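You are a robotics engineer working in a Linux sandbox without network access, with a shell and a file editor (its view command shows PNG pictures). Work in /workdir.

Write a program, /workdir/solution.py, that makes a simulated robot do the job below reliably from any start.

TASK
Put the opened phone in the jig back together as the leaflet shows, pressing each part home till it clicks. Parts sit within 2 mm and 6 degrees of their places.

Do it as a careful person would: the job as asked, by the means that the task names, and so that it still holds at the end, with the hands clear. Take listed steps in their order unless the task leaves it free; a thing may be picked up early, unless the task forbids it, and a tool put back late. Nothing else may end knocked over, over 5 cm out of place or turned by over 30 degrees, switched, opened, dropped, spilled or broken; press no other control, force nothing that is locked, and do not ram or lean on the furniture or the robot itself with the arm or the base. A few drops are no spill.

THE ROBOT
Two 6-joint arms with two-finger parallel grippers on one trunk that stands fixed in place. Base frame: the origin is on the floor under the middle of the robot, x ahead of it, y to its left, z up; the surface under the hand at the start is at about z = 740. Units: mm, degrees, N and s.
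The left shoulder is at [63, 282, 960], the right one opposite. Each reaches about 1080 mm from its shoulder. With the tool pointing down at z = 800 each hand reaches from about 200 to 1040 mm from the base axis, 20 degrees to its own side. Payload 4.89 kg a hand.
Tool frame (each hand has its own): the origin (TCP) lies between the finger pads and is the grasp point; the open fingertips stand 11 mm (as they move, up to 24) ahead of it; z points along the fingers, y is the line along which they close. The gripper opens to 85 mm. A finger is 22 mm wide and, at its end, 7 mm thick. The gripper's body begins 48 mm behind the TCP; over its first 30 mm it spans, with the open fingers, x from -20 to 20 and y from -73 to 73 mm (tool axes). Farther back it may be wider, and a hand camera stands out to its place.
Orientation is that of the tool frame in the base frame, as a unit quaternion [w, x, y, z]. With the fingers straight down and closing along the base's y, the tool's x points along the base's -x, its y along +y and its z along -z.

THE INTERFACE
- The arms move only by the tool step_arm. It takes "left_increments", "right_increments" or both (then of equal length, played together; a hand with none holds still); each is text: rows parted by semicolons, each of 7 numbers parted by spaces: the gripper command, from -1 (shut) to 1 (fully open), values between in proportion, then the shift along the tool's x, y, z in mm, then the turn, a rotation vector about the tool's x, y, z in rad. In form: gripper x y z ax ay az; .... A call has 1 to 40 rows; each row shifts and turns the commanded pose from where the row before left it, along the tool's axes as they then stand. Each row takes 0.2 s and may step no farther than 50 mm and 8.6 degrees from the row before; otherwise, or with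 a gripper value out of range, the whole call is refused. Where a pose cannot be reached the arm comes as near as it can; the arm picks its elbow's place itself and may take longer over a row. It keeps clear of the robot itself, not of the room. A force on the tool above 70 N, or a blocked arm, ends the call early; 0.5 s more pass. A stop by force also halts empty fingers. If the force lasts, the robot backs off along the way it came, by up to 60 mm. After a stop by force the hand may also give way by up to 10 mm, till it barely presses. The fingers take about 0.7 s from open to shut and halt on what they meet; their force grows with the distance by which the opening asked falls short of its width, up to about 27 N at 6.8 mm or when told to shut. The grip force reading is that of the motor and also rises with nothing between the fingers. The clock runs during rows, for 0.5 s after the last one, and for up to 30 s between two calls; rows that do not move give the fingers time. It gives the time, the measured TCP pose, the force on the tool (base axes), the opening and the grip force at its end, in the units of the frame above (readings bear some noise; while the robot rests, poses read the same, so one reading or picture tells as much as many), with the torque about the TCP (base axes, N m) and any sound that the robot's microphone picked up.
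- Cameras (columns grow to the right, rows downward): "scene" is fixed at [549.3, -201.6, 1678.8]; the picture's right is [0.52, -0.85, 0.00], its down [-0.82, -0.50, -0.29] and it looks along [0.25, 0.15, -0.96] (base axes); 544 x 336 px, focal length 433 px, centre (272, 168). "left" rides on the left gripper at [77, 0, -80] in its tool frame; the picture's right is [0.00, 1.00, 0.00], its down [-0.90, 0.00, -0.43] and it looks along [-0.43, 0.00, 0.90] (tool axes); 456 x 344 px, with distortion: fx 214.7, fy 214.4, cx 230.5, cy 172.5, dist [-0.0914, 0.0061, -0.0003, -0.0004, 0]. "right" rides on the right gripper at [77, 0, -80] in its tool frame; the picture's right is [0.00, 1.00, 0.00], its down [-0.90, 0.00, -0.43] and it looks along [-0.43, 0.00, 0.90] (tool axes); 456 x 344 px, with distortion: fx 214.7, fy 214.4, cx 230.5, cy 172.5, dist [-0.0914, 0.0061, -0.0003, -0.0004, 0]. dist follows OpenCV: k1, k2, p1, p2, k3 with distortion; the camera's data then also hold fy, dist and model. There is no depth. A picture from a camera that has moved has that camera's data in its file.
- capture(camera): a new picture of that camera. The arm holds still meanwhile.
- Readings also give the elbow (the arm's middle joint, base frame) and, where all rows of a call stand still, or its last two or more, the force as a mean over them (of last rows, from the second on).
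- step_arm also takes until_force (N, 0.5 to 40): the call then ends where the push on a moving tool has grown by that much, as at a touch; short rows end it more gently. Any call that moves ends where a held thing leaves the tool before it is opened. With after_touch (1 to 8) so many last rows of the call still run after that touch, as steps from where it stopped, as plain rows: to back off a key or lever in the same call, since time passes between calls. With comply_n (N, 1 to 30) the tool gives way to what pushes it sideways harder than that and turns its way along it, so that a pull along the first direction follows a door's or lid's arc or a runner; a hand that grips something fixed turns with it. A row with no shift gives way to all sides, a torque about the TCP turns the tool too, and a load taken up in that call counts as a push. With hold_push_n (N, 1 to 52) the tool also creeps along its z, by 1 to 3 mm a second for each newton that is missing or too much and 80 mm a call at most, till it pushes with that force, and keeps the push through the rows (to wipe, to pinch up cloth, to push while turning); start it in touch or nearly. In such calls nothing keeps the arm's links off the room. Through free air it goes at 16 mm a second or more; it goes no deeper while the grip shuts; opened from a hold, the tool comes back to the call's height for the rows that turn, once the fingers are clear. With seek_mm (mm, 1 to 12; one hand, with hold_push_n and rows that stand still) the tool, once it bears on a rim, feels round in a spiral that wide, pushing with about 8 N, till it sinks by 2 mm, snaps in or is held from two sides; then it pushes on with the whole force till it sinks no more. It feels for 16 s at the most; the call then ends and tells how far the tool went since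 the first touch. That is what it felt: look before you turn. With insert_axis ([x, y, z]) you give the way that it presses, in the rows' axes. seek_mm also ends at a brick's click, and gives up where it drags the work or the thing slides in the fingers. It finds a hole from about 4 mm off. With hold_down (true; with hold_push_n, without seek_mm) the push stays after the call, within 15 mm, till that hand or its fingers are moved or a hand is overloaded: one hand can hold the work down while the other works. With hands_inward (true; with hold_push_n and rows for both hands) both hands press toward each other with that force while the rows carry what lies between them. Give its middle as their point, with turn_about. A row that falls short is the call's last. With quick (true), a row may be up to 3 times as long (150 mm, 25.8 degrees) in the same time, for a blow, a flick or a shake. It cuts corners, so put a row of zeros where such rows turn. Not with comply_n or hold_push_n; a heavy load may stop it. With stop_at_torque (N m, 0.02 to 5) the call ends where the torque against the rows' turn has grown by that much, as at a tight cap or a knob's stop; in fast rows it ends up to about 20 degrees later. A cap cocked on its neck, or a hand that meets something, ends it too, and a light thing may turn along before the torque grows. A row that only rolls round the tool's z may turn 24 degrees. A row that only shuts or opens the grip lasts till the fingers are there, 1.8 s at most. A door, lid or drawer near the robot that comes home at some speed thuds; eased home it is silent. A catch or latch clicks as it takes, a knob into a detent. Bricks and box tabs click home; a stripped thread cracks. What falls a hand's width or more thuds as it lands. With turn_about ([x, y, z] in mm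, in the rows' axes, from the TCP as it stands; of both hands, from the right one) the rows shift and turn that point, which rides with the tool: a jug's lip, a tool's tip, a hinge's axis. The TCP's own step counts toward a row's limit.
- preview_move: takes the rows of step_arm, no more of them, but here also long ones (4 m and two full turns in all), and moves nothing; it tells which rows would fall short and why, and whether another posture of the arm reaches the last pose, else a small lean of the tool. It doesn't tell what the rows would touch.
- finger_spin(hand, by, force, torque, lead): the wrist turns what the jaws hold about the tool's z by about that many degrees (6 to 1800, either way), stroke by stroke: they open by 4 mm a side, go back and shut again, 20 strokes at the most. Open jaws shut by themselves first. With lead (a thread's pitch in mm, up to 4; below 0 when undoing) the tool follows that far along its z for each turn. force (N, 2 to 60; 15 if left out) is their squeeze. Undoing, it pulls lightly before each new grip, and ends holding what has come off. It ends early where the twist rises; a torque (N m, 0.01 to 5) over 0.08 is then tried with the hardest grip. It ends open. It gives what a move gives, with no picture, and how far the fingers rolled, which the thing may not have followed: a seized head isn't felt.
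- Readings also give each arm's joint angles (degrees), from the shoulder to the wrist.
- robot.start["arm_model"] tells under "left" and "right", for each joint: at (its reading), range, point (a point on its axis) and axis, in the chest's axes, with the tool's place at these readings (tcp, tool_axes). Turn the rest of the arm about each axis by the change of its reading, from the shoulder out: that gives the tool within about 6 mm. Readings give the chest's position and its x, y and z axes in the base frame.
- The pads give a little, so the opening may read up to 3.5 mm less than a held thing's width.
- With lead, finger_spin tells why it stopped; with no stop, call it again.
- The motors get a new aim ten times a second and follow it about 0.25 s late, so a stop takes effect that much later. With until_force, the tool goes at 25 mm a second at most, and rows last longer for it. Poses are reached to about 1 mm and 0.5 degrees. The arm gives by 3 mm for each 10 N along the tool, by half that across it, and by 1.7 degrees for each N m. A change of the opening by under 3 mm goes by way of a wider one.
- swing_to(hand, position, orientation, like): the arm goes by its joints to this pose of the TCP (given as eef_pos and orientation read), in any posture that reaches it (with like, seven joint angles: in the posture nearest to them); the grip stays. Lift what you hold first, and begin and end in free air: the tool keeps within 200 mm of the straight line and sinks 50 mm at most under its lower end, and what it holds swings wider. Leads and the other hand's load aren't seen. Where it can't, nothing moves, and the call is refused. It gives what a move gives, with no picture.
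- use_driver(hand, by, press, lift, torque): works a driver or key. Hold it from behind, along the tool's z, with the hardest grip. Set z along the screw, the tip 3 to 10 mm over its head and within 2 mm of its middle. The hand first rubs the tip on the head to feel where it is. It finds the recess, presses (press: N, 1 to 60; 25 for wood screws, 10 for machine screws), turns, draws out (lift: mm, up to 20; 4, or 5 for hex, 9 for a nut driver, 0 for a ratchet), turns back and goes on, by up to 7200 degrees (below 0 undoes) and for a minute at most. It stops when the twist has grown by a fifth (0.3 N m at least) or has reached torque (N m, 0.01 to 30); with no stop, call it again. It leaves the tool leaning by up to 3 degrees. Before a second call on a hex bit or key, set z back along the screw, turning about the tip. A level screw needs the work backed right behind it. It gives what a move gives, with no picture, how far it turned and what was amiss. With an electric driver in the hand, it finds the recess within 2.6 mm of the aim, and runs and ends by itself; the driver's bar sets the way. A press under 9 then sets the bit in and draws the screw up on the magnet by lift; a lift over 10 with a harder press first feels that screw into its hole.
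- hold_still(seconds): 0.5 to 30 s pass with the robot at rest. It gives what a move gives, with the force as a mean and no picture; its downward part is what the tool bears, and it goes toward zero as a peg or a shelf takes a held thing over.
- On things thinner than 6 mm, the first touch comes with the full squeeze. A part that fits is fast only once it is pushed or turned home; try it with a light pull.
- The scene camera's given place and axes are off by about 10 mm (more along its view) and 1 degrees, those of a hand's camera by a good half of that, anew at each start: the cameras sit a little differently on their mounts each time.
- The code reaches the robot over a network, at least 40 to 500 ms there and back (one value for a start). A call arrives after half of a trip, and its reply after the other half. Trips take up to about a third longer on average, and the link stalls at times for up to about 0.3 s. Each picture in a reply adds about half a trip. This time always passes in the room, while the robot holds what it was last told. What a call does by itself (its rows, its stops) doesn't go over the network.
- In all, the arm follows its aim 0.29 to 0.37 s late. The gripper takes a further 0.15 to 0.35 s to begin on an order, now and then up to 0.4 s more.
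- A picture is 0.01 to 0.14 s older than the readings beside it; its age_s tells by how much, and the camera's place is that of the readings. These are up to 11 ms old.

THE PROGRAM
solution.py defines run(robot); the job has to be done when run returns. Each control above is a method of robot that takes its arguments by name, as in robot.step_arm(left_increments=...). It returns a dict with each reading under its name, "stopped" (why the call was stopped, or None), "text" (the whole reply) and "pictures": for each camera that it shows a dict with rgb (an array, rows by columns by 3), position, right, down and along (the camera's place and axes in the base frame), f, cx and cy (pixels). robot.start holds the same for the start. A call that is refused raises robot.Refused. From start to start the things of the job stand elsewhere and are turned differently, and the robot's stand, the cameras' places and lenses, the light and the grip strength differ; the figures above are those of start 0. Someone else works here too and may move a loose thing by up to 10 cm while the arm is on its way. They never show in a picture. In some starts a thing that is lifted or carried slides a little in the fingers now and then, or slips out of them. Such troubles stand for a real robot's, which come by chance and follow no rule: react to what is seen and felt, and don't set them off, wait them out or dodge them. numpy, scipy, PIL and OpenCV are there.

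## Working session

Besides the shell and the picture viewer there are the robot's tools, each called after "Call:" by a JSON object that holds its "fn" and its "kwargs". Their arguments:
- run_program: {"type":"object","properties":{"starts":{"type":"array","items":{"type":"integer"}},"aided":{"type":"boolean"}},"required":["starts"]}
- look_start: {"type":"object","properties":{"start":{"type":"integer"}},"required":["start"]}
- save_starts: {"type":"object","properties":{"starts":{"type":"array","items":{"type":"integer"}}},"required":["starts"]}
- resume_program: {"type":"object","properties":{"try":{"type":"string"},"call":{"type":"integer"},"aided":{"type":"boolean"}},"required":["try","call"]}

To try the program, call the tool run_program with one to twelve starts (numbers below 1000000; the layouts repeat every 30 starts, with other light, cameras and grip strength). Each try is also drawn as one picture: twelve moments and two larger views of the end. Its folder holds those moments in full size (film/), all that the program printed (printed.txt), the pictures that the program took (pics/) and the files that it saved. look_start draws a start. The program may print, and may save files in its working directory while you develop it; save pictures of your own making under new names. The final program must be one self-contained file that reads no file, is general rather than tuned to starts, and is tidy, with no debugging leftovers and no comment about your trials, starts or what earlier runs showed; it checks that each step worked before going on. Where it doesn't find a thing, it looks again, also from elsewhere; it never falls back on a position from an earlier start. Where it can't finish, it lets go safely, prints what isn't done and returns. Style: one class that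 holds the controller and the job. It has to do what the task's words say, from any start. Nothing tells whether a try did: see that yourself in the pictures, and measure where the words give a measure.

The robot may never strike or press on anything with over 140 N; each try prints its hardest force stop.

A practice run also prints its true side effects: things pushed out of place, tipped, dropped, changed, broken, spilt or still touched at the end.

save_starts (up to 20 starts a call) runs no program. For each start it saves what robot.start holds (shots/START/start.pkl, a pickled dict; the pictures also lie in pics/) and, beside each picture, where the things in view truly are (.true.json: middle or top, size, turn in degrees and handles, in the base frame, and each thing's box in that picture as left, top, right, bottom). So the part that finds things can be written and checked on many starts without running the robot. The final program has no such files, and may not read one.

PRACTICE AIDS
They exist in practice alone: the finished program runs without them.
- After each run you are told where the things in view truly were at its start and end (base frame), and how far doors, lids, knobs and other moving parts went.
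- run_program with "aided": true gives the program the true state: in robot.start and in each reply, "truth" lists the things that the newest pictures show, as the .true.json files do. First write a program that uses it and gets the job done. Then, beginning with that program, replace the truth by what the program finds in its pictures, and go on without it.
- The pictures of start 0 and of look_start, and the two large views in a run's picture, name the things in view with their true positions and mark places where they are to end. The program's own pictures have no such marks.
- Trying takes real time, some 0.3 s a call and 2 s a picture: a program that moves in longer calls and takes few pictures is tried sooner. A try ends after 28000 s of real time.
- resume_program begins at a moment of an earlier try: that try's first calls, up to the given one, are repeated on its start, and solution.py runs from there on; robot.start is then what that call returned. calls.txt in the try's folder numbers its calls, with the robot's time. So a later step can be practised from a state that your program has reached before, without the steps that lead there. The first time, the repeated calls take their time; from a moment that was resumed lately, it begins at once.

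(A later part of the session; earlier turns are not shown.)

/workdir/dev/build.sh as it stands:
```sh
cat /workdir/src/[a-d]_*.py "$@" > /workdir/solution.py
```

```bash
cd /workdir; sed -n 1,410p src/d_job.py
```

```text
# ---------------------------------------------------------------- how each part is handled

def describe(name, seat, rest, period, grips, presses, clear, depth=4.0, ground=BLACK, base=None):
    """seat: its top face when home, in the frame of the handset or of its base part.
    rest: the height of that face over the handset's floor while it waits on its rest.
    period: the turn after which it looks the same; 0 if it is round.
    grips: (turn of the hand, width, x, y). presses: (turn of the hand, x, y, height).
    clear: how high the fingertips stay as they open, to spare the parts beside the seat.
    depth: how far the fingertips reach below its top face.
    ground: the colour around its seat.
    """
    drawing = DRAWINGS[name]
    length, width = np.ptp(drawing[0][0], axis=0)
    pinches = grips if length > OPEN else [(0, width, 0, 0), (90, length, 0, 0)]
    back = [(outline[::-1] * (1, -1), height, colour, wall)
            for outline, height, colour, wall in drawing[:1] + [p for p in drawing if not p[2]]]
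    return Record(name=name, seat=at(*seat), rest=rest, period=period, grips=grips,
                  pinches=pinches, presses=presses, clear=clear, depth=depth, ground=ground,
                  base=base, drawing=drawing, back=back, radius=radius_of(drawing),
                  rim=rim_of(drawing[0][0]), thickness=drawing[0][3])


OPEN = 85
PARTS = [
    describe("small camera", (-60.9, 17.6, 3.5), 3.5, 90, [(0, 8, 5, 0)], [(0, 6, 0, 0)],
             2.8, depth=3.5),
    describe("earpiece", (-61.1, 0, 3), 3, 180, [(0, 14, 5.5, 0)], [(0, 6, -1, 0)],
             4, depth=3.6),
    describe("port board", (57.5, -7.8, 1.1), 1.1, 360, [(0, 38, -3, 0), (90, 14, 0, -7)],
             [(90, -1, 0, 2.2), (90, -1, -8, 0)], 4),
    describe("coin motor", (56.9, 21.3, 3), 2.8, 0, [(0, 10, -3, 0)], [(90, 0, -3, 0)],
             4, depth=3.6),
    describe("main board", (-5.55, 0, 1.1), 1.1, 360, [(0, 56, -24, 0), (90, 44.2, -25.4, 0)],
             [(90, -24, 0, 1.4), (0, -20, 12, 1.4)], 4),
    describe("small can", (-39.5, -18.2, 2.4), 0.8, 180, [(90, 13, 0, 0)], [(90, 0, 1, 0)],
             3.3, ground=BOARD, base="main board"),
    describe("large can", (-17.3, 15.9, 2.4), 0.8, 180, [(90, 22, 0, 2)], [(0, 0, 0, 0)],
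             3.3, ground=BOARD, base="main board"),
    describe("large camera", (-39.4, 0, 4), 3.8, 90, [(0, 11, 0, 0)], [(0, 0, 0, 0)],
             4.2, ground=BOARD, base="main board"),
    describe("sim card", (-16.9, -15.4, 1.4), 1, 360, [(0, 15, 0, 0), (90, 22, 0, 0)],
             [(0, 0, 0, 0)], 4.2, ground=(92, 94, 94), base="main board"),
    describe("camera cover", (-51.9, -0.1, 5.3), 1, 360, [(90, 30, 0, 0)],
             [(0, 0, 0, 0), (0, 0, 16, 0), (0, 0, -16, 0)], 4.3),
    describe("loudspeaker", (57.6, 0.3, 5.4), 1.7, 360, [(90, 18, 0, 0)],
             [(90, 0, 0, 0), (90, 0, 15, 0), (90, 0, -15, 0)], 4.2, ground=DARK),
    describe("battery", (20, -7.65, 5), 5.2, 360, [(0, 44, 0, 0), (90, 52, 0, 0)],
             [(90, 0, 0, 0), (90, -14, 0, 0), (90, 14, 0, 0)], 3.6, depth=4.5),
    describe("back cover", (0, 0.2, 7), 6.9, 360, [(0, 68, 0, 0), (0, 68, 25, 0), (0, 68, -25, 0)],
             [(90, 0, 0, 0), (90, -40, 0, 0), (90, 40, 0, 0)], 0, depth=4.2, ground=JIG),
]

FLOOR_GUESS = 753           # the handset's floor, a little over the bench
BENCH = -13                 # height of the bench over that floor
TRAVEL = 38                 # height of the TCP over that floor between places
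FREE = (10, -135)           # the free bench before the jig
LEAFLET = 200               # about this far behind the handset stands the leaflet
ATTEMPTS = 30               # tries to get a part into its seat
SQUEEZE = 4                 # by how much the opening asked falls short of a part's width
NIP = 3                     # the same for a thin edge, over which the fingertips would ride
STROKE = 4.6                # a smaller change of the opening would go by way of a wider one
EASING = ((1.3, 1.5, 3.5), (2, 1.6, 4.2), (3.5, 1.8, 4.8), (5, 1.9, 5.5))
GROUNDS = (TRAY, MAT, JIG, PLATE, BOARD, BLACK, DARK)
STATIONS = ((0, -24, 0), (-90, -24, 0), (-90, 24, 0), (0, 24, 0), (90, 24, 0), (90, -24, 0),
            (0, -8, 70), (0, -8, -70))
AROUND = ((-200, -80), (-200, 90), (0, 90), (200, 90), (200, -50))
FARTHER = ((0, -90), (-200, -220), (0, -220), (200, -200))
BENCH_GRID = level_grid(360, 240, 1.5) + (0, LEAFLET - 250, 0)
HAND = [(x, side * y, z) for side in (-1, 1) for x, y, z in (
    (-11, 50, -13), (11, 50, -13), (-20, 73, 48), (20, 73, 48), (-95, 25, 65), (-60, 60, 200))]
TOOL, FLIP = np.diag([-1.0, 1, -1, 1]), np.diag([1.0, -1, -1, 1])
CAMERA = frame((-77, 0, 80), Rotation.from_matrix(
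    np.transpose([(0, 1, 0), (0.9023, 0, 0.4311), (0.4311, 0, -0.9023)])).as_matrix())
SIDE = {"left": 1, "right": -1}


class PhoneAssembly:
    """Drives the arms, looks through the hand cameras and does the job."""

    def __init__(self, robot):
        self.robot = robot
        self.reply = robot.start
        self.hand = "right"
        self.asked = {hand: OPEN for hand in SIDE}
        self.sounds = []
        self.mounts = {}
        self.handset = at(z=FLOOR_GUESS)
        self.sightings = {}
        self.before = None
        self.tried = []
        self.seated = {}
        self.held = None

    # ------------------------------------------------------------ the arms

    def reading(self, name):
        return self.reply[f"{self.hand}_{name}"]

    def pose(self):
        w, x, y, z = self.reading("orientation")
        return frame(self.reading("eef_pos"), Rotation.from_quat((x, y, z, w)).as_matrix()) @ TOOL

    def arm_for(self, hand, pose):
        """The azimuth of the arm's plane and the shoulder-to-wrist distance for a hand pose."""
        shoulder = np.add(self.reply["chest position"], (60, 420 * SIDE[hand], 0))
        wrist = carry(pose, (0, 0, 242)) - shoulder
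        azimuth = np.arctan2(wrist[1], wrist[0]) + SIDE[hand] * np.arcsin(133 / norm(wrist[:2]))
        ahead = np.array([np.cos(azimuth), np.sin(azimuth), 0])
        link = np.cross(np.cross((0, 0, 1), ahead), pose[:3, 2])
        joint = wrist - 100 * link / norm(link)
        return np.degrees(azimuth), np.hypot(joint @ ahead, joint[2])

    def reaches(self, hand, pose):
        azimuth, stretch = self.arm_for(hand, pose)
        return stretch < 808 and abs(wrap(yaw_of(pose) - azimuth)) < 165

    def spares(self, pose):
        """Whether a hand keeps off the leaflet, which leans back and leaves room round a rest."""
        rest = (inv(self.handset) @ self.before.rest)[1, 3] if self.before else 0
        _, y, z = carry(inv(self.handset) @ pose, HAND).T
        return (y - (z - BENCH) / 2).max() < max(LEAFLET - 8, rest + 48)

    def bearing(self, hand, pose):
        """The direction from a shoulder to a place."""
        return np.degrees(np.arctan2(pose[1, 3] - 420 * SIDE[hand], pose[0, 3] - 60))

    def listen(self, reply):
        for line in reply["text"].splitlines():
            if line.startswith("heard:"):
                self.sounds += [word.strip() for word in line[6:].split(",")]
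        return reply

    def send(self, steps, openings=None, **options):
        """Plays steps in the hand's axes; tells whether something stopped them."""
        openings = [self.asked[self.hand]] * len(steps) if openings is None else openings
        rows = [" ".join(f"{value:.5f}" for value in
                         (np.clip(opening / 42.5 - 1, -1, 1), *step * np.tile((-1, 1, -1), 2)))
                for step, opening in zip(steps, openings)]
        self.asked[self.hand] = openings[-1]
        for first in range(0, len(rows), 40):
            increments = {f"{self.hand}_increments": "; ".join(rows[first:first + 40])}
            self.reply = self.listen(self.robot.step_arm(**increments, **options))
            if self.reply["stopped"]:
                return True
        return False

    def move(self, target, stride=40, pause=0, sweep=7.8, **options):
        """Goes straight to a pose, turning the way that the wrist's range allows."""
        start = self.pose()
        middle = self.arm_for(self.hand, target)[0]
        yaws = [middle + wrap(yaw_of(pose) - middle) for pose in (start, target)]
        leans = [(at(yaw=-yaw) @ pose)[:3, :3] for yaw, pose in zip(yaws, (start, target))]
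        swing = Rotation.from_matrix(leans[0].T @ leans[1]).as_rotvec()
        shift = target[:3, 3] - start[:3, 3]
        angle = np.hypot(yaws[1] - yaws[0], np.degrees(norm(swing)))
        count = int(max(norm(shift) / stride, angle / sweep)) + 1
        path = [at(*(start[:3, 3] + s * shift), (1 - s) * yaws[0] + s * yaws[1])
                @ frame(axes=leans[0] @ Rotation.from_rotvec(s * swing).as_matrix())
                for s in np.linspace(0, 1, count + 1)]
        steps = [difference(a, b) for a, b in zip(path, path[1:])]
        return self.send(steps + [np.zeros(6)] * pause, **options)

    def rise(self, height, stride=40, **options):
        return self.move(at(z=height) @ self.pose(), stride, **options)

    def travel(self, target, pause=0):
        """Goes to a pose by way of a height that clears the bench; tells whether it got there."""
        level = self.handset[2, 3] + TRAVEL
        if self.pose()[2, 3] < level - 3 and self.rise(level - self.pose()[2, 3], 10):
            return False
        low = target[2, 3] < level - 1
        if self.move(at(z=low * (level - target[2, 3])) @ target, pause=pause * (not low)):
            return False
        return not (low and self.move(target, 5, pause, until_force=4))

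    def settle(self, target, tolerance=0.45):
        """Corrects the pose until the fingertips stand right; tells whether a touch stopped it."""
        tips = (0, 0, -fingertip(self.reading("opening")))
        for attempt in range(14):
            error = carry(target, tips) - carry(self.pose(), tips)
            error_here = error @ at(yaw=yaw_of(target))[:3, :3]
            step = difference(self.pose(), target)
            askew = np.degrees(norm(step[3:])) > 0.6
            if abs(error_here).max() < tolerance + 0.02 * attempt and not askew:
                break
            step = step if askew else np.r_[error @ self.pose()[:3, :3], 0, 0, 0]
            count = int(max(norm(step[:3]) / 10, norm(step[3:]) / 0.1)) + 1
            if self.send([step / count] * count + [np.zeros(6)], until_force=4):
                return True
        return False

    def fingers(self, opening, **options):
        self.send([np.zeros(6)] * 5, [opening] * 5, **options)

    def park(self):
        """Lifts the hand and draws it back to its own side."""
        self.rise(max(0, self.handset[2, 3] + 120 - self.pose()[2, 3]))
        self.move(at(400, 500 * SIDE[self.hand], 1030))

    def change_to(self, hand):
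        if hand != self.hand:
            self.park()
            self.hand = hand
        if hand not in self.mounts:
            self.calibrate()

    # ------------------------------------------------------------ the cameras

    def picture(self):
        data = self.listen(self.robot.capture(camera=self.hand))["pictures"][self.hand]
        axes = Rotation.from_matrix(np.c_[data["right"], data["down"], data["along"]])
        offset, correction = self.mounts.get(self.hand, (np.zeros(3), np.eye(4)))
        given = frame(data["position"] + offset, axes.as_matrix())
        return Record(image=data["rgb"].astype(np.float32), camera=given @ correction,
                      hand=given @ inv(CAMERA), opening=self.reading("opening"),
                      lens=(data["f"], data["fy"], data["cx"], data["cy"], *data["dist"][:4]))

    def look(self, place, yaw, distance, angle, lean=0):
        """Takes a picture that shows a place at an angle from the fingers' direction."""
        for lean in range(lean, 41, 4):
            hand = at(*place[:3, 3], yaw, lean) @ at(lean=angle) @ at(z=distance)
            hand = hand @ at(lean=-angle) @ at(*-CAMERA[:3, 3])
            hand[2, 3] = max(hand[2, 3], self.handset[2, 3] + TRAVEL)
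            if self.reaches(self.hand, hand) and (not self.mounts or self.spares(hand)):
                self.travel(hand, pause=2)
                return self.picture()
        return None

    def find_handset(self):
        """Looks over the bench from high up until the handset in its jig shows."""
        for yaw, x, y in product((0, 60), (640, 420), (0, -250, 250)):
            place = at(x, y, FLOOR_GUESS)
            view = self.look(place, yaw, 330, 10)
            hits = view and match(view, HANDSET, JIG, place, 330, range(-180, 180, 5))
            if hits and hits[0][0] > 0.4:
                self.handset = hits[0][1]
                return
        raise RuntimeError("the handset was not found")

    def handset_drawing(self):
        """The handset with its seated parts; their own edges are left out."""
        return HANDSET + [(carry(self.seated[part.name], part.rim)[:, :2], 0,
                           part.drawing[0][2], None) for part in PARTS if part.name in self.seated]

    def calibrate(self):
        """Finds how the hand's camera sits, and the handset's pose, from views all round it."""
        drawing = self.handset_drawing()
        edges = edges_of(drawing, JIG)
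        marks = np.array([(x, y, 0) for x in (-60, 0, 60) for y in (-35, 0, 35)])
        facing = yaw_of(self.handset) + 90 * round(
            (self.bearing(self.hand, self.handset) - yaw_of(self.handset)) / 90)
        views, pixels, offsets = [], [], []
        self.asked[self.hand] = OPEN
        for distance, (turn, lean, aside) in product((165, 190), STATIONS):
            if distance > 165 and len(views) >= 6:
                break
            place = at(*self.handset[:3, 3], facing + turn) @ at(y=aside)
            view = self.look(place, facing + turn, distance, 12, lean)
            if view is None:
                continue
            offsets.append((self.pose() @ CAMERA - view.camera)[:3, 3])
            hits = [hit for z in range(-24, 25, 6) for hit in
                    match(view, drawing, JIG, at(z=z) @ self.handset, 40, range(-6, 7, 2))]
            pose, share = fit([view], edges, best(hits)[1], (5, 5, 10, 2, 2, 3),
                              (3, 2, 2, 1.3, 0.8, 0.8))
            if share > 0.6:
                views.append(view)
                pixels.append(project(view, carry(pose, marks)))
        if len(views) < 6:
            raise RuntimeError(f"the {self.hand} camera did not show the handset well")
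        offset = np.mean(offsets, 0)

        def errors(x):
            corners = carry(self.handset @ at(*x[6:]), marks)
            return np.ravel([project(Record(camera=at(*offset) @ view.camera @ nudge(x),
                                            lens=view.lens), corners) - seen
                             for view, seen in zip(views, pixels)])

        x = least_squares(errors, np.zeros(10), loss="soft_l1", f_scale=0.3, x_scale="jac").x
        sd = errors(x).std()
        self.mounts[self.hand] = offset, nudge(x)
        self.handset = self.handset @ at(*x[6:])
        self.note("calibrated", x, sd, len(views), offset)

    def note(self, *things):
        pass

    def survey(self, parts, places, grounds=(TRAY,)):
        """Looks down on places and notes where the parts may lie, the likeliest first."""
        self.asked[self.hand] = OPEN
        hits = {part.name: [] for part in parts}
        for place in (self.handset @ at(*place) for place in places):
            view = self.look(place, yaw_of(self.handset) + 90, 215, 12)
            for part in parts if view else ():
                yaws = range(0, part.period or 1, int(np.clip(150 / part.radius, 5, 15)))
                level = at(*place[:2, 3], self.handset[2, 3] + part.rest, yaw_of(self.handset))
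                for ground in grounds:
                    hits[part.name] += match(view, part.drawing, ground, level, 150, yaws, 3)
        for part in sorted(parts, key=lambda part: -part.radius):
            ranked = sorted(hits[part.name],
                            key=lambda hit: 0.2 * self.covered(part, hit[1]) - hit[0])
            self.sightings[part.name] = []
            for score, pose in ranked:
                if (score > 0.33 and (inv(self.handset) @ pose)[1, 3] < LEAFLET and all(
                        norm((pose - other)[:2, 3]) > 8 for other in self.sightings[part.name])):
                    self.sightings[part.name].append(pose)

    def covered(self, part, pose, depth=np.inf):
        """Whether a place lies on a larger waiting part, whose marks may look like this one."""
        for other in self.waiting():
            if other.radius > part.radius and self.sightings.get(other.name):
                x, y, z = carry(inv(self.sightings[other.name][0]), pose[:3, 3])
                outline = other.drawing[0][0].astype(np.float32)
                if abs(z) < depth and cv2.pointPolygonTest(outline, (x, y), True) > -2:
                    return True
        return False

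    def waiting(self):
        return [part for part in PARTS if part.name not in self.seated]

    def way_round(self, part, start):
        """A place to pass with a part, so that it is not carried over those that still wait."""
        others = [(self.sightings[other.name][0][:2, 3], other.radius + part.radius + 5)
                  for other in self.waiting()
                  if self.sightings.get(other.name) and other is not part]
        ends = start[:2, 3], self.seat(part)[:2, 3]

        def cost(point):
            path = np.vstack([np.linspace(end, point[:2], 30) for end in ends])
            legs = [norm(point[:2] - end) for end in ends]
            return sum(legs) + 0.02 * max(legs) + 8 * sum(
                max(0, room - norm(path - place, axis=1).min()) for place, room in others)

        points = carry(self.handset @ at(y=-50), level_grid(220, 170, 15)).reshape(-1, 3)
        return at(*min(points, key=cost))

    def remember(self, part):
        """Pictures the bench along a part's way, so that it can be found should it fall."""
        self.change_to("right")
        self.asked[self.hand] = OPEN
        rest = (self.sightings[part.name] or [self.handset @ at(*FREE)])[0]
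        places = (self.handset @ at(*FREE), self.handset, self.way_round(part, rest), rest)
        views = list(filter(None, (self.look(place, yaw_of(self.handset) + 90, 215, 20)
                                   for place in places)))
        self.before = Record(views=views, rest=rest,
                             clutter=clutter(views, carry(self.handset @ at(z=-5), BENCH_GRID)))

    def changed_places(self, part, last):
        """Where the bench has changed most since a part lay on its rest; near its last place first."""
        self.asked[self.hand] = OPEN
        stale = carry(self.before.rest, part.rim)
        grids = np.array([carry(self.handset @ at(z=z), BENCH_GRID) for z in (-10, -3, 4)])
        scores = np.zeros(grids.shape[:3])
        for view in self.before.views:
            self.travel(view.hand, pause=2)
            now = self.picture()
            scores += [cv2.GaussianBlur(changes(view, now, stale, grid), (0, 0), part.radius / 3)
                       for grid in grids]
        scores *= (scores > 0.8) * (1 + np.exp(-(norm(grids - last[:3, 3], axis=-1) / 35) ** 2))
        places = []
        while len(places) < 3 and scores.max() > 0:
            spot = np.unravel_index(scores.argmax(), scores.shape)
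            places.append(at(*grids[spot]))
            self.note("changed", part.name, scores[spot], places[-1])
            scores[norm(grids - grids[spot], axis=-1) < 1.5 * part.radius + 8] = 0
        return places

    def crowding(self, points):
        """How near each of some points lies to an edge that the bench had before the part fell."""
        x, y, _ = np.moveaxis((carry(inv(self.handset), points) - BENCH_GRID[0, 0]) / 1.5, -1, 0)
        return map_coordinates(self.before.clutter, (y, x), order=1, cval=1)

    def free_ways(self, part, pose):
        """Frames under a part whose x points to where the bench is plain, the plainest first."""
        rim, free, ways = carry(pose, part.rim), (self.handset @ at(*FREE) - pose)[:3, 3], []
        for yaw in range(0, 360, 30):
            way = at(*pose[:2, 3], self.handset[2, 3] + BENCH, yaw)
            leading = rim[carry(inv(way), rim)[:, 0] > 0]
            swept = self.crowding([leading + step * way[:3, 0] for step in range(6, 37, 3)])
            ways.append((swept[:5].max(0).mean() + swept.max(0).mean()
                         - 0.1 * way[:3, 0] @ free / (norm(free) + 30), way))
        return [way for _, way in sorted(ways, key=lambda entry: entry[0])]

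    def view_of(self, part, pose, turn):
        self.asked[self.hand] = OPEN
        return self.look(pose, self.bearing(self.hand, pose) + turn,
                         max(135, 2.4 * part.radius), 24)

    def rests(self, part, pose):
        """Whether a part lies face up, level and as high as on its rest."""
        return (abs(self.handset[2, 3] + part.rest - pose[2, 3]) < 2
                and part.radius * slope_of(pose) < 2.5 and pose[2, 2] > 0)

    def measure(self, part, guess):
        """Measures a part on its rest, from two sides; None if it does not lie so."""
        views, spots = [], []
        for turn in (30, -30):
            view = self.view_of(part, guess, turn)
            yaws = range(-12, 13, 3) if part.period else [0]
            hits = [(*hit, ground) for ground in GROUNDS if view
                    for hit in match(view, part.drawing, ground, guess, 14, yaws)]
            if not hits:
                return None
            score, guess, ground = best(hits)
            views.append(view)
            spots.append(guess[:3, 3])
        guess = at(*crossing([view.camera[:3, 3] for view in views], spots), yaw_of(guess))
        edges, spin = edges_of(part.drawing, ground), 6 if part.period else 0.01
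        pose, share = fit(views, edges, guess, (3, 3, 4, 12, 12, spin), (3, 2, 1.3, 0.8, 0.8))
        self.note("measured", part.name, score, share, pose, 0, GROUNDS.index(ground))
```

```bash
cd /workdir; sed -n 411,810p src/d_job.py
```

```text
        if score + share < 1.22 or not self.rests(part, pose):
            return None
        guess = at(*pose[:2, 3], self.handset[2, 3] + part.rest, yaw_of(pose))
        return fit(views, edges, guess, (3, 3, 0.1, 0.01, 0.01, spin))[0]

    def examine(self, part, guess, either_face=False):
        """Measures a part that may lie in any way, from four sides; None if it is not there."""
        views = list(filter(None, (self.view_of(part, guess, turn) for turn in (80, 30, -30, -80))))
        others = [self.sightings[other.name][0] for other in PARTS if other is not part
                  and self.sightings.get(other.name) and 0.5 < other.radius / part.radius < 2]
        for drawing in (part.drawing, part.back)[:(1 + either_face) * (len(views) > 1)]:
            merit, pose = locate(views, drawing, at(*guess[:2, 3], self.handset[2, 3]))
            alike = likeness(views, part.drawing, pose)
            self.note("examined", part.name, merit, alike if drawing is part.drawing else -1, pose)
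            if (any(norm((pose - other)[:3, 3]) < 5 for other in others)
                    or self.covered(part, pose, 0.6 * part.thickness)):
                continue
            lowest = self.handset[2, 3] + BENCH + part.thickness
            if pose[2, 3] < lowest + 1 or part.radius * slope_of(pose) < 1.1:
                pose = at(*pose[:2, 3], max(pose[2, 3], lowest), yaw_of(pose))
            if drawing is part.back and merit > 1.05:
                return pose @ FLIP
            if alike > 0.3 and merit + 0.6 * alike > 1.45:
                return pose
        return None

    def seat(self, part):
        return self.handset @ self.seated.get(part.base, np.eye(4)) @ part.seat

    def inspect(self, part):
        """Looks straight down on a part's seat; gives the part's pose there, or None."""
        seat = self.seat(part)
        self.asked[self.hand] = 0
        view = self.look(seat, yaw_of(self.handset) + 90, 128 + 0.3 * part.radius, 4, -4)
        hits = view and match(view, part.drawing, part.ground, seat, 5,
                              range(-15, 16, 3) if part.period else [0])
        if not hits:
            return None
        pose, share = fit([view], edges_of(part.drawing, part.ground), hits[0][1],
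                          (2, 2, 0.01, 0.01, 0.01, 8 if part.period else 0.01))
        self.note("inspected", part.name, hits[0][0], share, pose)
        if hits[0][0] + share < 1:
            pose = self.examine(part, seat)
        return None if pose is None else at(*pose[:2, 3], seat[2, 3], yaw_of(pose))

    def near(self, part, pose, distance, angle):
        """Whether a part lies within a distance and an angle of its seat."""
        offset = inv(self.seat(part)) @ pose
        return (norm(offset[:2, 3]) < distance and offset[2, 2] > 0
                and abs(wrap(yaw_of(offset), part.period or 1)) < angle)

    def recognise(self, part):
        """Measures a part at the places noted for it; None if it is at none of them."""
        for guess in self.sightings[part.name][:3]:
            pose = None if self.tried else self.measure(part, guess)
            pose = self.examine(part, guess, guess[2, 2] < 0) if pose is None else pose
            if pose is not None:
                return pose
        return None

    def find(self, part, widely):
        """Seeks a part where last seen, where the bench has changed, then farther and farther.

        Notes the place where it most likely lies, and gives its pose if it was made out.
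        """
        self.change_to("right")
        places, pose = self.sightings[part.name][:1] or [self.before.rest], self.recognise(part)
        if pose is None:
            places = self.changed_places(part, places[0]) + places
            for place in places:
                pose = self.examine(part, place, place is places[0]) if pose is None else pose
        for search in ((self.waiting(), AROUND), ([part], AROUND + FARTHER, GROUNDS)):
            if pose is None and widely:
                self.survey(*search)
                pose = self.recognise(part)
        self.sightings[part.name] = [places[0] if pose is None else pose]
        return pose

    # ------------------------------------------------------------ handling a part

    def grip_of(self, part, turn, width, x, y, lean, pinch):
        """The hand in a part's frame. A pinch takes it with the leant fingertips' low corners."""
        if pinch:
            corner = max(1, part.thickness / 3.5 / np.tan(np.radians(max(lean, 20))))
            return (at(x, y, -part.depth, turn) @ at(-corner, lean=lean)
                    @ at(11, 0, fingertip(width)))
        return at(x, y, 0, turn, lean) @ at(min(lean / 4, 5), 0, fingertip(width) - part.depth)

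    def awkwardness(self, target, width, pinch):
        """The cost of a grip for being askew, like one tried before, or among other things."""
        away = abs(wrap(yaw_of(target) - yaw_of(self.handset) - 90))
        repeats = sum((abs(target[:3, 1] @ old[:3, 1]) > 0.9)
                      + 0.5 * (target[:3, 0] @ old[:3, 0] > 0.9) for old in self.tried[1:])
        tips = carry(target, [[(x, side * (width / 2 + gap), -fingertip(width))
                               for side in (-1, 1) for gap in (2, 6, 10)]
                              for x in (10, 3, -4, -11)])
        return (away / 40 + 40 * (away > 125) + 80 * abs(target[2, 1]) + 15 * repeats
                + 40 * pinch * self.crowding(tips).max(1).mean())

    def plan(self, part, pose, pinch):
        """The best way to grip or to pinch a part; None if there is none."""
        hands, usual, seat, ways = SIDE, 20 * pinch, self.seat(part), []
        if pose[2, 2] < 0:
            hands, usual, pose = ["right"], 32, pose @ FLIP
        grips, spins = part.pinches if pinch else part.grips, range(0, 360, part.period or 30)
        for hand, rank, spin, flip in product(hands, range(len(grips)), spins, (0, 180)):
            turn, width, x, y = grips[rank]
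            lies = pose @ at(yaw=spin)
            for lean in (*range(usual, 41, 2), *range(usual - 2, 3, -2)):
                grip = self.grip_of(part, turn + flip, width, x, y, lean, pinch)
                target = lies @ grip
                if (target[2, 0] > 0.26 * pinch - 0.01 and target[2, 2] > 0.72
                        and self.spares(target) and self.reaches(hand, target)
                        and self.reaches(hand, seat @ grip)):
                    cost = (abs(lean - usual) + 3 * rank + 4 * (hand != self.hand)
                            + abs(wrap(yaw_of(lies) - yaw_of(seat))) / 60
                            + self.awkwardness(target, width, pinch))
                    ways.append(Record(cost=cost, hand=hand, width=width, grip=grip, lies=lies,
                                       pinch=pinch))
                    break
        return min(ways, key=lambda way: way.cost, default=None)

    def way_to_take(self, part, pose):
        """A part on its rest is gripped squarely; one that lies anywhere else is pinched."""
        return (not self.tried and self.rests(part, pose) and self.plan(part, pose, False)
                or self.plan(part, pose, True))

    def holding(self):
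        return (-3.6 < self.reading("opening") - self.held.width < 2
                and self.reading("grasp_force") > 1.2)

    def pick(self, part, way):
        """Takes a part and lifts it a little; tells whether it is in the fingers."""
        self.change_to(way.hand)
        target, pinch = way.lies @ way.grip, way.pinch
        self.asked[self.hand] = way.width + (6 if pinch else 7)
        self.tried.append(target)
        touched = (not self.travel(way.lies @ at(z=9) @ way.grip)
                   or self.settle(way.lies @ at(z=7) @ way.grip, 0.6 if pinch else 1)
                   or self.move(target, 0.5 if pinch else 1.5, until_force=2.5)
                   or self.settle(target))
        if touched and (not pinch or difference(target, self.pose())[2] > part.depth + 1):
            self.note("blocked", part.name, difference(target, self.pose())[:3])
            self.rise(8, 4)
            return False
        if not pinch:
            self.centre(way.width)
            self.fingers(way.width + 6)
            self.settle(target, 0.6)
        push = {"hold_push_n": 3} if touched else {}
        for gap in (6, -NIP) if pinch and part.thickness < 2.5 else (1.3, -SQUEEZE):
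            self.fingers(way.width + gap, **push)
        x, _, z = difference(target, self.pose())[:3]
        self.held = Record(width=way.width, pose=inv(way.grip @ at(x, 0, z)))
        self.note("gripped", part.name, way, np.array([x, _, z]))
        return not self.rise(8, 3) and self.holding()

    def centre(self, width):
        """Closes the fingers lightly, which sets a part square and midway between them."""
        self.fingers(width - 1.7 + STROKE)
        self.fingers(width - 1.7)

    def put(self, part):
        """Lets the held part down into its seat; tells whether it got there."""
        target = self.seat(part) @ at(z=1.6) @ inv(self.held.pose)
        corners = carry(target, [(x, 0, -fingertip(self.held.width)) for x in (-11, 11)])
        target = at(z=max(0, self.handset[2, 3] + part.clear - corners[:, 2].min())) @ target
        passing = frame(self.way_round(part, self.pose())[:3, 3] + (0, 0, TRAVEL), self.pose()[:3, :3])
        if self.reaches(self.hand, passing) and not (self.travel(passing) and self.holding()):
            return False
        if not (self.travel(at(z=5) @ target, pause=1) and self.holding()):
            return False
        self.note("over", part.name)
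        self.settle(at(z=4) @ target, 0.8)
        if self.move(target, 0.5, until_force=2):
            target[2, 3] = self.pose()[2, 3] + 0.6
            self.note("touched", part.name)
        self.settle(target)
        self.note("releasing", part.name)
        self.release()
        return True

    def turn_over(self, part):
        """Stands the held part on the free bench, past upright, so that it falls face up."""
        free, height = self.handset @ at(*FREE, BENCH), 60 + 1.3 * part.radius
        above = at(*free[:2, 3], free[2, 3] + height, self.bearing(self.hand, free) - 110)
        if not (self.rise(above[2, 3] - self.pose()[2, 3], 10) or self.move(above)
                or self.move(above @ at(lean=-72))):
            self.rise(22 - height, 1, until_force=2)
            self.note("turned", part.name)
            self.fingers(self.held.width + 12)
            self.held = None
            self.move(self.pose() @ at(z=part.radius), 5)
            self.rise(60, 10)
        self.move(above)

    def feel(self, ways, least):
        """Lowers the shut fingertips on a part; gives the first of some ways that they can go."""
        self.asked[self.hand] = 0
        for way, flip, lean in product(ways, (0, 180), range(least, 41, 4)):
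            hand = way @ at(z=42, yaw=flip, lean=lean) @ at(min(lean / 2, 11), 0, fingertip(0))
            stroke = [at(*step * way[:3, 0] - (0, 0, 30)) @ hand for step in (-15, 20)]
            if abs(wrap(yaw_of(hand) - yaw_of(self.handset) - 90)) < 125 and all(
                    self.spares(pose) and self.reaches(self.hand, pose) for pose in stroke):
                if self.travel(hand) and not self.settle(hand, 0.8):
                    self.rise(-42, 0.6, until_force=1.5)
                    self.note("stirring", least)
                    return way[:3, :3]
                break
        return None

    def drag(self, ways, lean, *legs):
        """Draws a part along under the fingertips."""
        axes = self.feel(ways, lean)
        if axes is not None:
            self.send([np.zeros(6)] * 6, hold_push_n=3)
            for leg in legs:
                self.move(at(*axes[:, :2] @ leg) @ self.pose(), 1, hold_push_n=3)
            self.note("stirred", "drag")

    def topple(self, ways, room, depth):
        """Feels for the top of a part that leans or stands on edge, and pushes it from behind."""
        axes = self.feel(ways, 0)
        if axes is not None:
            self.rise(5)
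            self.move(at(*-(13 + room) * axes[:, 0]) @ self.pose(), 5, until_force=3)
            self.rise(-5 - depth, 0.5, until_force=1.5)
            self.move(at(*(16 + room) * axes[:, 0]) @ self.pose(), 1.5, until_force=4)
            self.note("stirred", "topple")

    def stir(self, part, made_out, count):
        """Shifts a part that cannot be taken as it lies, or that was not made out.

        The widest part has no room to lie flat, so it is drawn up onto what it leans on.
        """
        pose = self.sightings[part.name][0]
        ways = self.free_ways(part, pose @ at(*part.pinches[0][2:]) if part.radius > 50 else pose)
        downhill = sorted(ways, key=lambda way: -way[:3, 0] @ pose[:3, 2] * pose[2, 2])
        x, y, _ = carry(inv(downhill[-1]) @ pose, part.rim).T
        high_edge, phase = x[abs(y) < 6].max(), count % 3
        if part.radius > 60 and slope_of(pose) > 0.15:
            self.drag([downhill[-1] @ at(high_edge - 6)], 20, (30, 0))
        elif slope_of(pose) > 0.35 and phase < 2:
            self.topple(downhill[phase:], high_edge, 2.5 - phase)
        elif made_out or phase == 1:
            self.drag(ways[phase:], 20, (22, 0))
        elif phase == 0:
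            self.drag(ways, 0, (9, 9), (9, -9))
        else:
            self.topple(ways[phase:], 8, 2.5)
        self.rise(8, 4)

    def release(self):
        self.fingers(self.reading("opening") + STROKE)
        self.held = None
        self.rise(8, 4)

    def let_go(self):
        """Sets down, right below the hand, whatever is still between the fingers."""
        if self.held and self.holding():
            self.rise(-45, 0.8, until_force=2)
            self.release()
        self.held = None

    def touch(self, place, spot, height, stride, force):
        """Brings the shut fingertips down on a spot of a part, until they bear on it."""
        turn, x, y, z = spot
        target = place @ at(x, y, z + fingertip(0) + height, turn)
        self.asked[self.hand] = 0
        if self.travel(target) and not self.settle(target, 0.8):
            self.rise(-height - 2, stride, until_force=force)

    def slide(self, part, pose, push):
        """Draws a part that lies a little off toward its seat, under a light fingertip."""
        seat = self.seat(part)
        yaw = wrap(yaw_of(pose) - yaw_of(seat), part.period or 1e-6)
        lies = at(*pose[:2, 3], seat[2, 3], yaw_of(seat) + yaw)
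        self.touch(lies, part.presses[0], 6, 0.25, 1.2)
        self.note("sliding", part.name)
        self.move(seat @ inv(lies) @ self.pose(), 0.4, pause=2, sweep=1.5, hold_push_n=push)
        self.note("slid", part.name)
        self.rise(6, 6)

    def press(self, part):
        """Presses a part with the shut fingertips; tells whether it clicked."""
        clicks = self.clicks()
        for spot in part.presses:
            self.touch(self.seat(part), spot, 4.5, 0.5, 3)
            if self.clicks() == clicks:
                self.send([np.zeros(6)] * 4, hold_push_n=8)
            self.note("pressed", part.name)
            self.rise(6, 6)
            if self.clicks() > clicks:
                return True
        return False

    def slidable(self, part, pose):
        """Whether a part can be slid into its seat. Those on the main board would click askew."""
        return pose is not None and self.near(part, pose, 7, 5.6 if part.base else 25)

    def ease_home(self, part, clicks, steps):
        """Checks how a part lies in its seat, sets it right and presses it until it clicks."""
        for push, distance, angle in EASING[:steps]:
            pose = self.inspect(part) if self.clicks() == clicks else None
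            if not self.slidable(part, pose):
                return
            if not (self.near(part, pose, distance, angle) and self.press(part)):
                self.slide(part, pose, push)

    def clicks(self):
        return self.sounds.count("snap")

    def fast(self):
        """How many parts were heard to click home and not to come loose again."""
        return self.clicks() - self.sounds.count("pop")

    def mend(self):
        """Presses the seated parts again, the last first, while one was heard to come loose."""
        suspects = [part for part in PARTS if part.name in self.seated]
        while self.fast() < len(self.seated):
            if not suspects:
                raise RuntimeError("a part came loose and did not click home again")
            self.press(suspects.pop())

    def confirm(self, part):
        """Looks at a part after a click; tells whether that click was its own."""
        pose = self.inspect(part)
        if self.fast() <= len(self.seated) and (pose is None or not self.near(part, pose, 3, 8)):
            return False
        pose = self.seat(part) if pose is None else pose
        if not self.near(part, pose, 2, 6):
            print(f"The {part.name} has clicked, but looks off its place.")
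        self.note("done", part.name, self.near(part, pose, 2, 6))
        self.sightings[part.name] = [pose]
        self.seated[part.name] = inv(self.handset) @ pose
        return True

    def deliver(self, part, pose, steps):
        """Takes the held part to its seat, or turns it face up; notes where it has gone."""
        clicks = self.clicks()
        if pose[2, 2] < 0:
            self.turn_over(part)
            self.sightings[part.name] = [self.handset @ at(*FREE)]
        elif self.put(part):
            self.sightings[part.name] = [self.seat(part)]
            self.ease_home(part, clicks, steps)
        else:
            place = self.pose() @ self.held.pose
            self.sightings[part.name] = [at(*place[:2, 3], self.handset[2, 3])]
            self.note("lost", part.name)

    def assemble(self, part):
        """Lays a part in its seat, as often as that takes, and presses it home."""
        self.tried, misses, stirs = [], 0, 0
        self.remember(part)
        for attempt in range(ATTEMPTS):
            clicks, steps = self.clicks(), 2 + attempt // 4
            pose = self.find(part, stirs % 3 == 0)
            way = None if pose is None else self.way_to_take(part, pose)
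            if attempt % 2 and misses < 2 and self.slidable(part, pose):
                self.ease_home(part, clicks, steps)
            elif way is None or misses == 2:
                self.stir(part, pose is not None, stirs)
                misses, stirs = 0, stirs + 1
            elif self.pick(part, way):
                clicks, misses = self.clicks(), 0
                self.deliver(part, pose, steps)
            else:
                self.note("missed", part.name)
                misses += 1
            self.let_go()
            if self.clicks() > clicks and self.confirm(part):
                self.mend()
                return
        raise RuntimeError(f"the {part.name} did not click home")

    def run(self):
        try:
            self.hand = "left"
            self.park()
            self.hand = "right"
            self.find_handset()
            self.calibrate()
            self.survey(PARTS, AROUND)
            for part in PARTS:
                self.assemble(part)
        except (RuntimeError, self.robot.Refused) as trouble:
            left = ", ".join(part.name for part in self.waiting())
            print(f"Not done: {trouble}. Still to be fitted: {left or 'nothing'}.")
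            self.let_go()
        self.park()


def run(robot):
    PhoneAssembly(robot).run()
```

```bash
cd /workdir; cat dev/hooks.py dev/x10.py; cat dev/sum2.py dev/sum3.py; cat dev/ed.py
```

```text
import pickle
np.set_printoptions(suppress=True, precision=2, linewidth=200)
TRUE = {'port board':'green port board','main board':'blue main board','small can':'small shield can','large can':'large shield can','camera cover':'grey camera cover','loudspeaker':'black loudspeaker','battery':'orange-tipped battery','back cover':'teal back cover'}
class Logged(PhoneAssembly):
    count=0; truth={}; tag='start'; nsound=0
    def picture(self):
        robot=self.robot; outer=self
        class Spy:
            def capture(s,**k):
                r=robot.capture(**k); outer.truth={t['name']:t for t in r.get('truth',[])}; return r
        self.robot=Spy(); v=super().picture(); self.robot=robot
        import inspect as I
        who=[f.function for f in I.stack()[1:4] if f.function not in('look','note')][0]
        self.count+=1; name='v%03d_%s_%s'%(self.count,who,self.tag.replace(' ','_'))
        d=dict(vars(v)); d['image']=v.image.astype(np.uint8); d.update(truth=self.truth,handset=self.handset,held=self.held and vars(self.held),seated=dict(self.seated),arm=self.hand,time=self.reply['time_s'])
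        pickle.dump(d,open(name+'.pkl','wb')); return v
    def assemble(self,part):
        self.tag=part.name; print('==',part.name,'t',self.reply['time_s'],'v',self.count); return super().assemble(part)
    def send(self,*a,**k):
        r=super().send(*a,**k)
        if len(self.sounds)>self.nsound: print('   HEARD',self.sounds[self.nsound:],'t',self.reply['time_s']); self.nsound=len(self.sounds)
        if r and ('until_force' not in k or 'left the tool' in self.reply['stopped']): print('   STOPPED',self.reply['stopped'])
        return r
    def rel(self,T,ref): q=inv(ref)@T; return np.r_[q[:3,3],yaw_of(q)]
    def true(self,name,ref):
        t=self.truth.get(TRUE.get(name,name))
        if not t: return 'true -'
        return 'true %s tilt %s z %s'%(self.rel(at(*t['centre'],t['yaw']),ref)[[0,1,3]],t['tilt'],np.array(t['foot_top_z'])-753)
    def tips(self,name):
        P={p.name:p for p in PARTS}[name]; s=self.seat(P); T=self.pose()
        low=carry(T,[(x,0,-fingertip(self.reading('opening'))) for x in(-11,11)])[:,2].min()-self.handset[2,3]
        return '%s low %.1f op %.1f/%.1f'%(self.rel(T@self.held.pose,s) if self.held else self.rel(T,s)[:2],low,self.reading('opening'),self.reading('grasp_force'))
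    def note(self,what,*a):
        P={p.name:p for p in PARTS}
        if what=='calibrated': print(what,self.hand,a[0][:3],np.degrees(a[0][3:6]),'sd %.2f'%a[1],a[2],a[3],'handset',self.rel(self.handset,at(742.67,-49.71,753,-45)),'t',self.reply['time_s'])
        elif what=='measured': print('  measured m%.2f q%.2f'%a[1:3],'tilt %.0f g%d'%(np.degrees(np.arccos(min(1,a[3][2,2]))),a[5]),self.rel(a[3],self.handset),self.true(a[0],a[3]))
        elif what=='examined': print('  examined m%.2f L%.2f'%a[1:3],'tilt %.0f'%np.degrees(np.arccos(min(1,a[3][2,2]))),self.rel(a[3],self.handset),self.true(a[0],a[3]))
        elif what=='changed': print('  changed %.2f'%a[1],self.rel(a[2],self.handset)[:3])
        elif what in('stirring','stirred','turned'): print('  '+what,a[0],self.rel(self.pose(),self.handset),'f',self.reading('ft_force'),self.reading('joint angles') if what=='turned' else '')
        elif what=='inspected': print('  inspected m%.2f q%.2f'%a[1:3],self.rel(a[3],self.seat(P[a[0]]))[[0,1,3]],self.true(a[0],self.seat(P[a[0]])))
        elif what=='gripped':
            self.picture(); w=a[1]; print('  gripped',w.hand,w.width,'yaw %.0f lean %.0f'%(yaw_of(self.pose()),np.degrees(np.arccos(w.grip[2,2]))),a[2][:3],'op',self.reading('opening'),self.reading('grasp_force'),self.true(a[0],self.pose()@self.held.pose))
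        elif what=='over':
            self.picture(); print('  over',self.tips(a[0]),self.true(a[0],self.pose()@self.held.pose))
        elif what in('touched','releasing','released','pressed','squared','sliding','slid'): print('  '+what,self.tips(a[0]),'f',self.reading('ft_force'))
        elif what in('lost','missed'):
            print('  '+what.upper()+' at',self.rel(self.pose(),self.handset),self.reading('opening'),self.reading('grasp_force')); self.picture(); print('     ',self.true(a[0],self.handset))
        else: print('  '+what,*a)
    def survey(self,parts,places,*a):
        super().survey(parts,places,*a)
        if parts: print('  survey',len(parts),len(places),'t',self.reply['time_s'])
def guarded(f):
    def run(robot):
        import traceback,sys
        try: f(robot)
        except Exception: traceback.print_exc(file=sys.stdout)
        print(' '*3000+'end')
    return run
run=guarded(lambda robot:Logged(robot).run())
class Y(Logged):
    """flip every part once (FLIPS), or drop it once on its way"""
    rng=None; dropping=False; done=(); skip=(); flips=False
    def send(self,steps,openings=None,**k):
        if self.dropping and norm(steps[0][:2])>8 and self.dropping==2: self.dropping=1
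        elif self.dropping and norm(steps[0][:2])>8:
            self.dropping=False; i=max(0,int(self.rng.integers(-1,sum(norm(s)>0 for s in steps)))); a=self.asked[self.hand]
            steps=(list(steps)+[np.zeros(6)]*3)[:i+3]; print('  DROP %d'%i)
            super().send(steps,[a]*i+[a+10]*3); self.fingers(a); return True
        return super().send(steps,openings,**k)
    def put(self,part):
        if part.name not in self.done and part.name in DROPS: self.done+=(part.name,); self.dropping=int(self.rng.integers(1,3))
        try: return super().put(part)
        finally: self.dropping=False
    def assemble(self,part):
        if part.name in self.skip: return
        try: super().assemble(part)
        except RuntimeError as e:
            print('  GAVE UP',e); self.let_go()
            self.seated[part.name]=inv(self.handset)@self.seat(part)
            while self.clicks()-self.sounds.count('pop')<len(self.seated): self.sounds.append('snap'); self.nsound+=1
            if part.name=='main board': self.skip+=tuple(p.name for p in PARTS if p.base)
    def find(self,part,w):
        pose=super().find(part,w)
        if self.flips and part.name not in self.done and pose is not None:
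            self.done+=(part.name,); print('  DROP flip'); return pose@FLIP
        return pose
def run(robot):
    j=Y(robot); j.rng=np.random.default_rng(int(abs(robot.start['left_eef_pos'][0])*10)+SEED); j.flips=FLIPS; j.skip=SKIP; j.run()
run=guarded(run)
ATTEMPTS=10
"""one line per part: the sequence of true poses"""
import sys,re,glob
D={}
for d in sorted(sum((glob.glob('/workdir/runs/%s*'%a) for a in sys.argv[1].split(',')),[])):
    txt='\n'.join(l.rstrip() for l in open(d+'/printed.txt') if l.strip()); blocks=re.split(r'\n(?===)',txt)
    if 'Traceback' in txt: print(d,txt[txt.index('Traceback'):][-700:])
    for b in blocks[1:]:
        ls=b.split('\n'); name=ls[0][3:].split(' t ')[0]; o=[]
        for l in ls[1:]:
            l=l.strip(); w=l.split()[0]; N=[[float(x) for x in g.split()] for g in re.findall(r'\[([-\d\. e+]*)\]',l)]; t=re.findall(r'tilt (\d+)',l)
            if w=='INJECT': o.append('inj(%.1f,%.1f,%.0f)'%(N[0][0],N[0][1],N[0][3]))
            elif w=='inspected':
                y=(N[1][2]+45)%90-45 if len(N)>1 else 0
                o.append('[%.1f,%.1f,%s%s]'%(N[0][0],N[0][1],'%.0f/%.0f'%(N[0][2],y) if name!='coin motor' else '',' t'+t[-1] if t and int(t[-1])>2 else ''))
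            elif w=='HEARD': o.append(l[7:l.index(']')].replace("'",''))
            elif w=='slid': o.append('S')
            elif w=='squared': o.append('Q')
            elif w=='pressed': o.append('P')
            elif w=='touched': o.append('T')
            elif w=='measured': o.append('m')
            elif w=='gripped': o.append('G%s'%(re.search(r'lean (\d+)',l)[1] if 'lean 0' not in l else ''))
            elif w=='over': o.append('t'+t[-1] if t and int(t[-1])>4 else '')
            elif w in('LOST','STOPPED','blocked','GAVE','Not','survey','DROP','turned'): o.append(w if w!='DROP' else l)
            elif w=='done' and 'False' in l: o.append('OFF')
        D.setdefault(name,[]).append('  %-4s'%d.split('start')[-1]+' '.join(x for x in o if x))
for k,v in D.items():
    if len(sys.argv)<3 or k in sys.argv[2:]: print(k); print('\n'.join(v))
"""drop runs: one line per part"""
import sys,re,glob
D={}
for d in sorted(sum((glob.glob('/workdir/runs/%s*'%a) for a in sys.argv[1].split(',')),[])):
    txt='\n'.join(l.rstrip() for l in open(d+'/printed.txt') if l.strip()); blocks=re.split(r'\n(?===)',txt)
    if 'Traceback' in txt: print(d,txt[txt.index('Traceback'):][-500:])
    for b in blocks[1:]:
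        ls=b.split('\n'); name=ls[0][3:].split(' t ')[0]; o=[]; first=None; began=False
        for l in ls[1:]:
            l=l.strip(); w=l.split()[0]; N=[[float(x) for x in g.split()] for g in re.findall(r'\[([-\d\. e+]*)\]',l)]; t=re.findall(r'tilt (\d+)',l)
            if w=='DROP' or 'FAIL' in b or 'GAVE' in b or 'examined' in b: began=True
            if not began and w!='GAVE': continue
            if w=='true':
                s='(%.0f,%.0f,%.0f t%s z%.0f)'%(*N[0],t[0],N[1][0]) if N else '(?)'
                if s!=first: o.append(s)
                first=s
            elif w=='inspected': o.append('i')
            elif w=='HEARD': o.append(l[7:l.index(']')].replace("'",'').replace('snap','*'))
            elif w=='slid': o.append('S')
            elif w=='pressed': o.append('P')
            elif w=='measured': o.append('m' if sum(map(float,re.findall(r'[mq](-?\d\.\d+)',l)))>1.22 else '.')
            elif w=='examined':
                m,L=[float(x) for x in re.findall(r'[mL](-?\d\.\d+)',l)]
                if t[1:] and ('t%s '%t[1]) not in (first or ''): first='(t%s z%.0f)'%(t[1],N[2][0]); o.append(first)
                o.append(('D' if m>1.05 else 'd') if L==-1 else 'E' if L>0.3 and m+0.6*L>1.45 else 'e')
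            elif w=='changed': o.append('c')
            elif w=='stirred': o.append('STIR')
            elif w=='MISSED': o.append('x')
            elif w=='gripped': o.append('G')
            elif w=='blocked': o.append('B')
            elif w=='survey': o.append('/')
            elif w=='over': o.append('>' + (t[-1] if t and int(t[-1])>4 else ''))
            elif w=='GAVE': o.append(' FAIL '+l.split()[-1])
            elif w in('STOPPED','Not','turned'): o.append(w)
            elif w=='done': o.append(' OFF' if 'False' in l else ' ok')
        D.setdefault(name,[]).append('  %-3s'%d.split('start')[-1]+''.join(o).replace('ccc','c'))
n=f=0
for k,v in D.items():
    n+=len(v); f+=sum('FAIL' in x or 'OFF' in x for x in v)
    if len(sys.argv)<3 or k in sys.argv[2:] or sys.argv[2]=='bad':
        print(k); print('\n'.join(x for x in v if len(sys.argv)<3 or sys.argv[2]!='bad' or not x.endswith(' ok')))
print(f,'of',n)
import sys
class Ed:
    def __init__(s,f): s.f='/workdir/'+f; s.t=open(s.f).read()
    def sub(s,a,b):
        assert s.t.count(a)==1,(s.t.count(a),a); s.t=s.t.replace(a,b)
    def between(s,a,b,new):
        i=s.t.index(a); j=s.t.index(b,i); s.t=s.t[:i]+new+s.t[j:]
    def save(s): open(s.f,'w').write(s.t)
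```

```bash
cd /workdir; cp -r src tmp/src_034; sh dev/build.sh dev/hooks.py; python3 -c "import ast;ast.parse(open('solution.py').read())"
```

```text
(no output)
```

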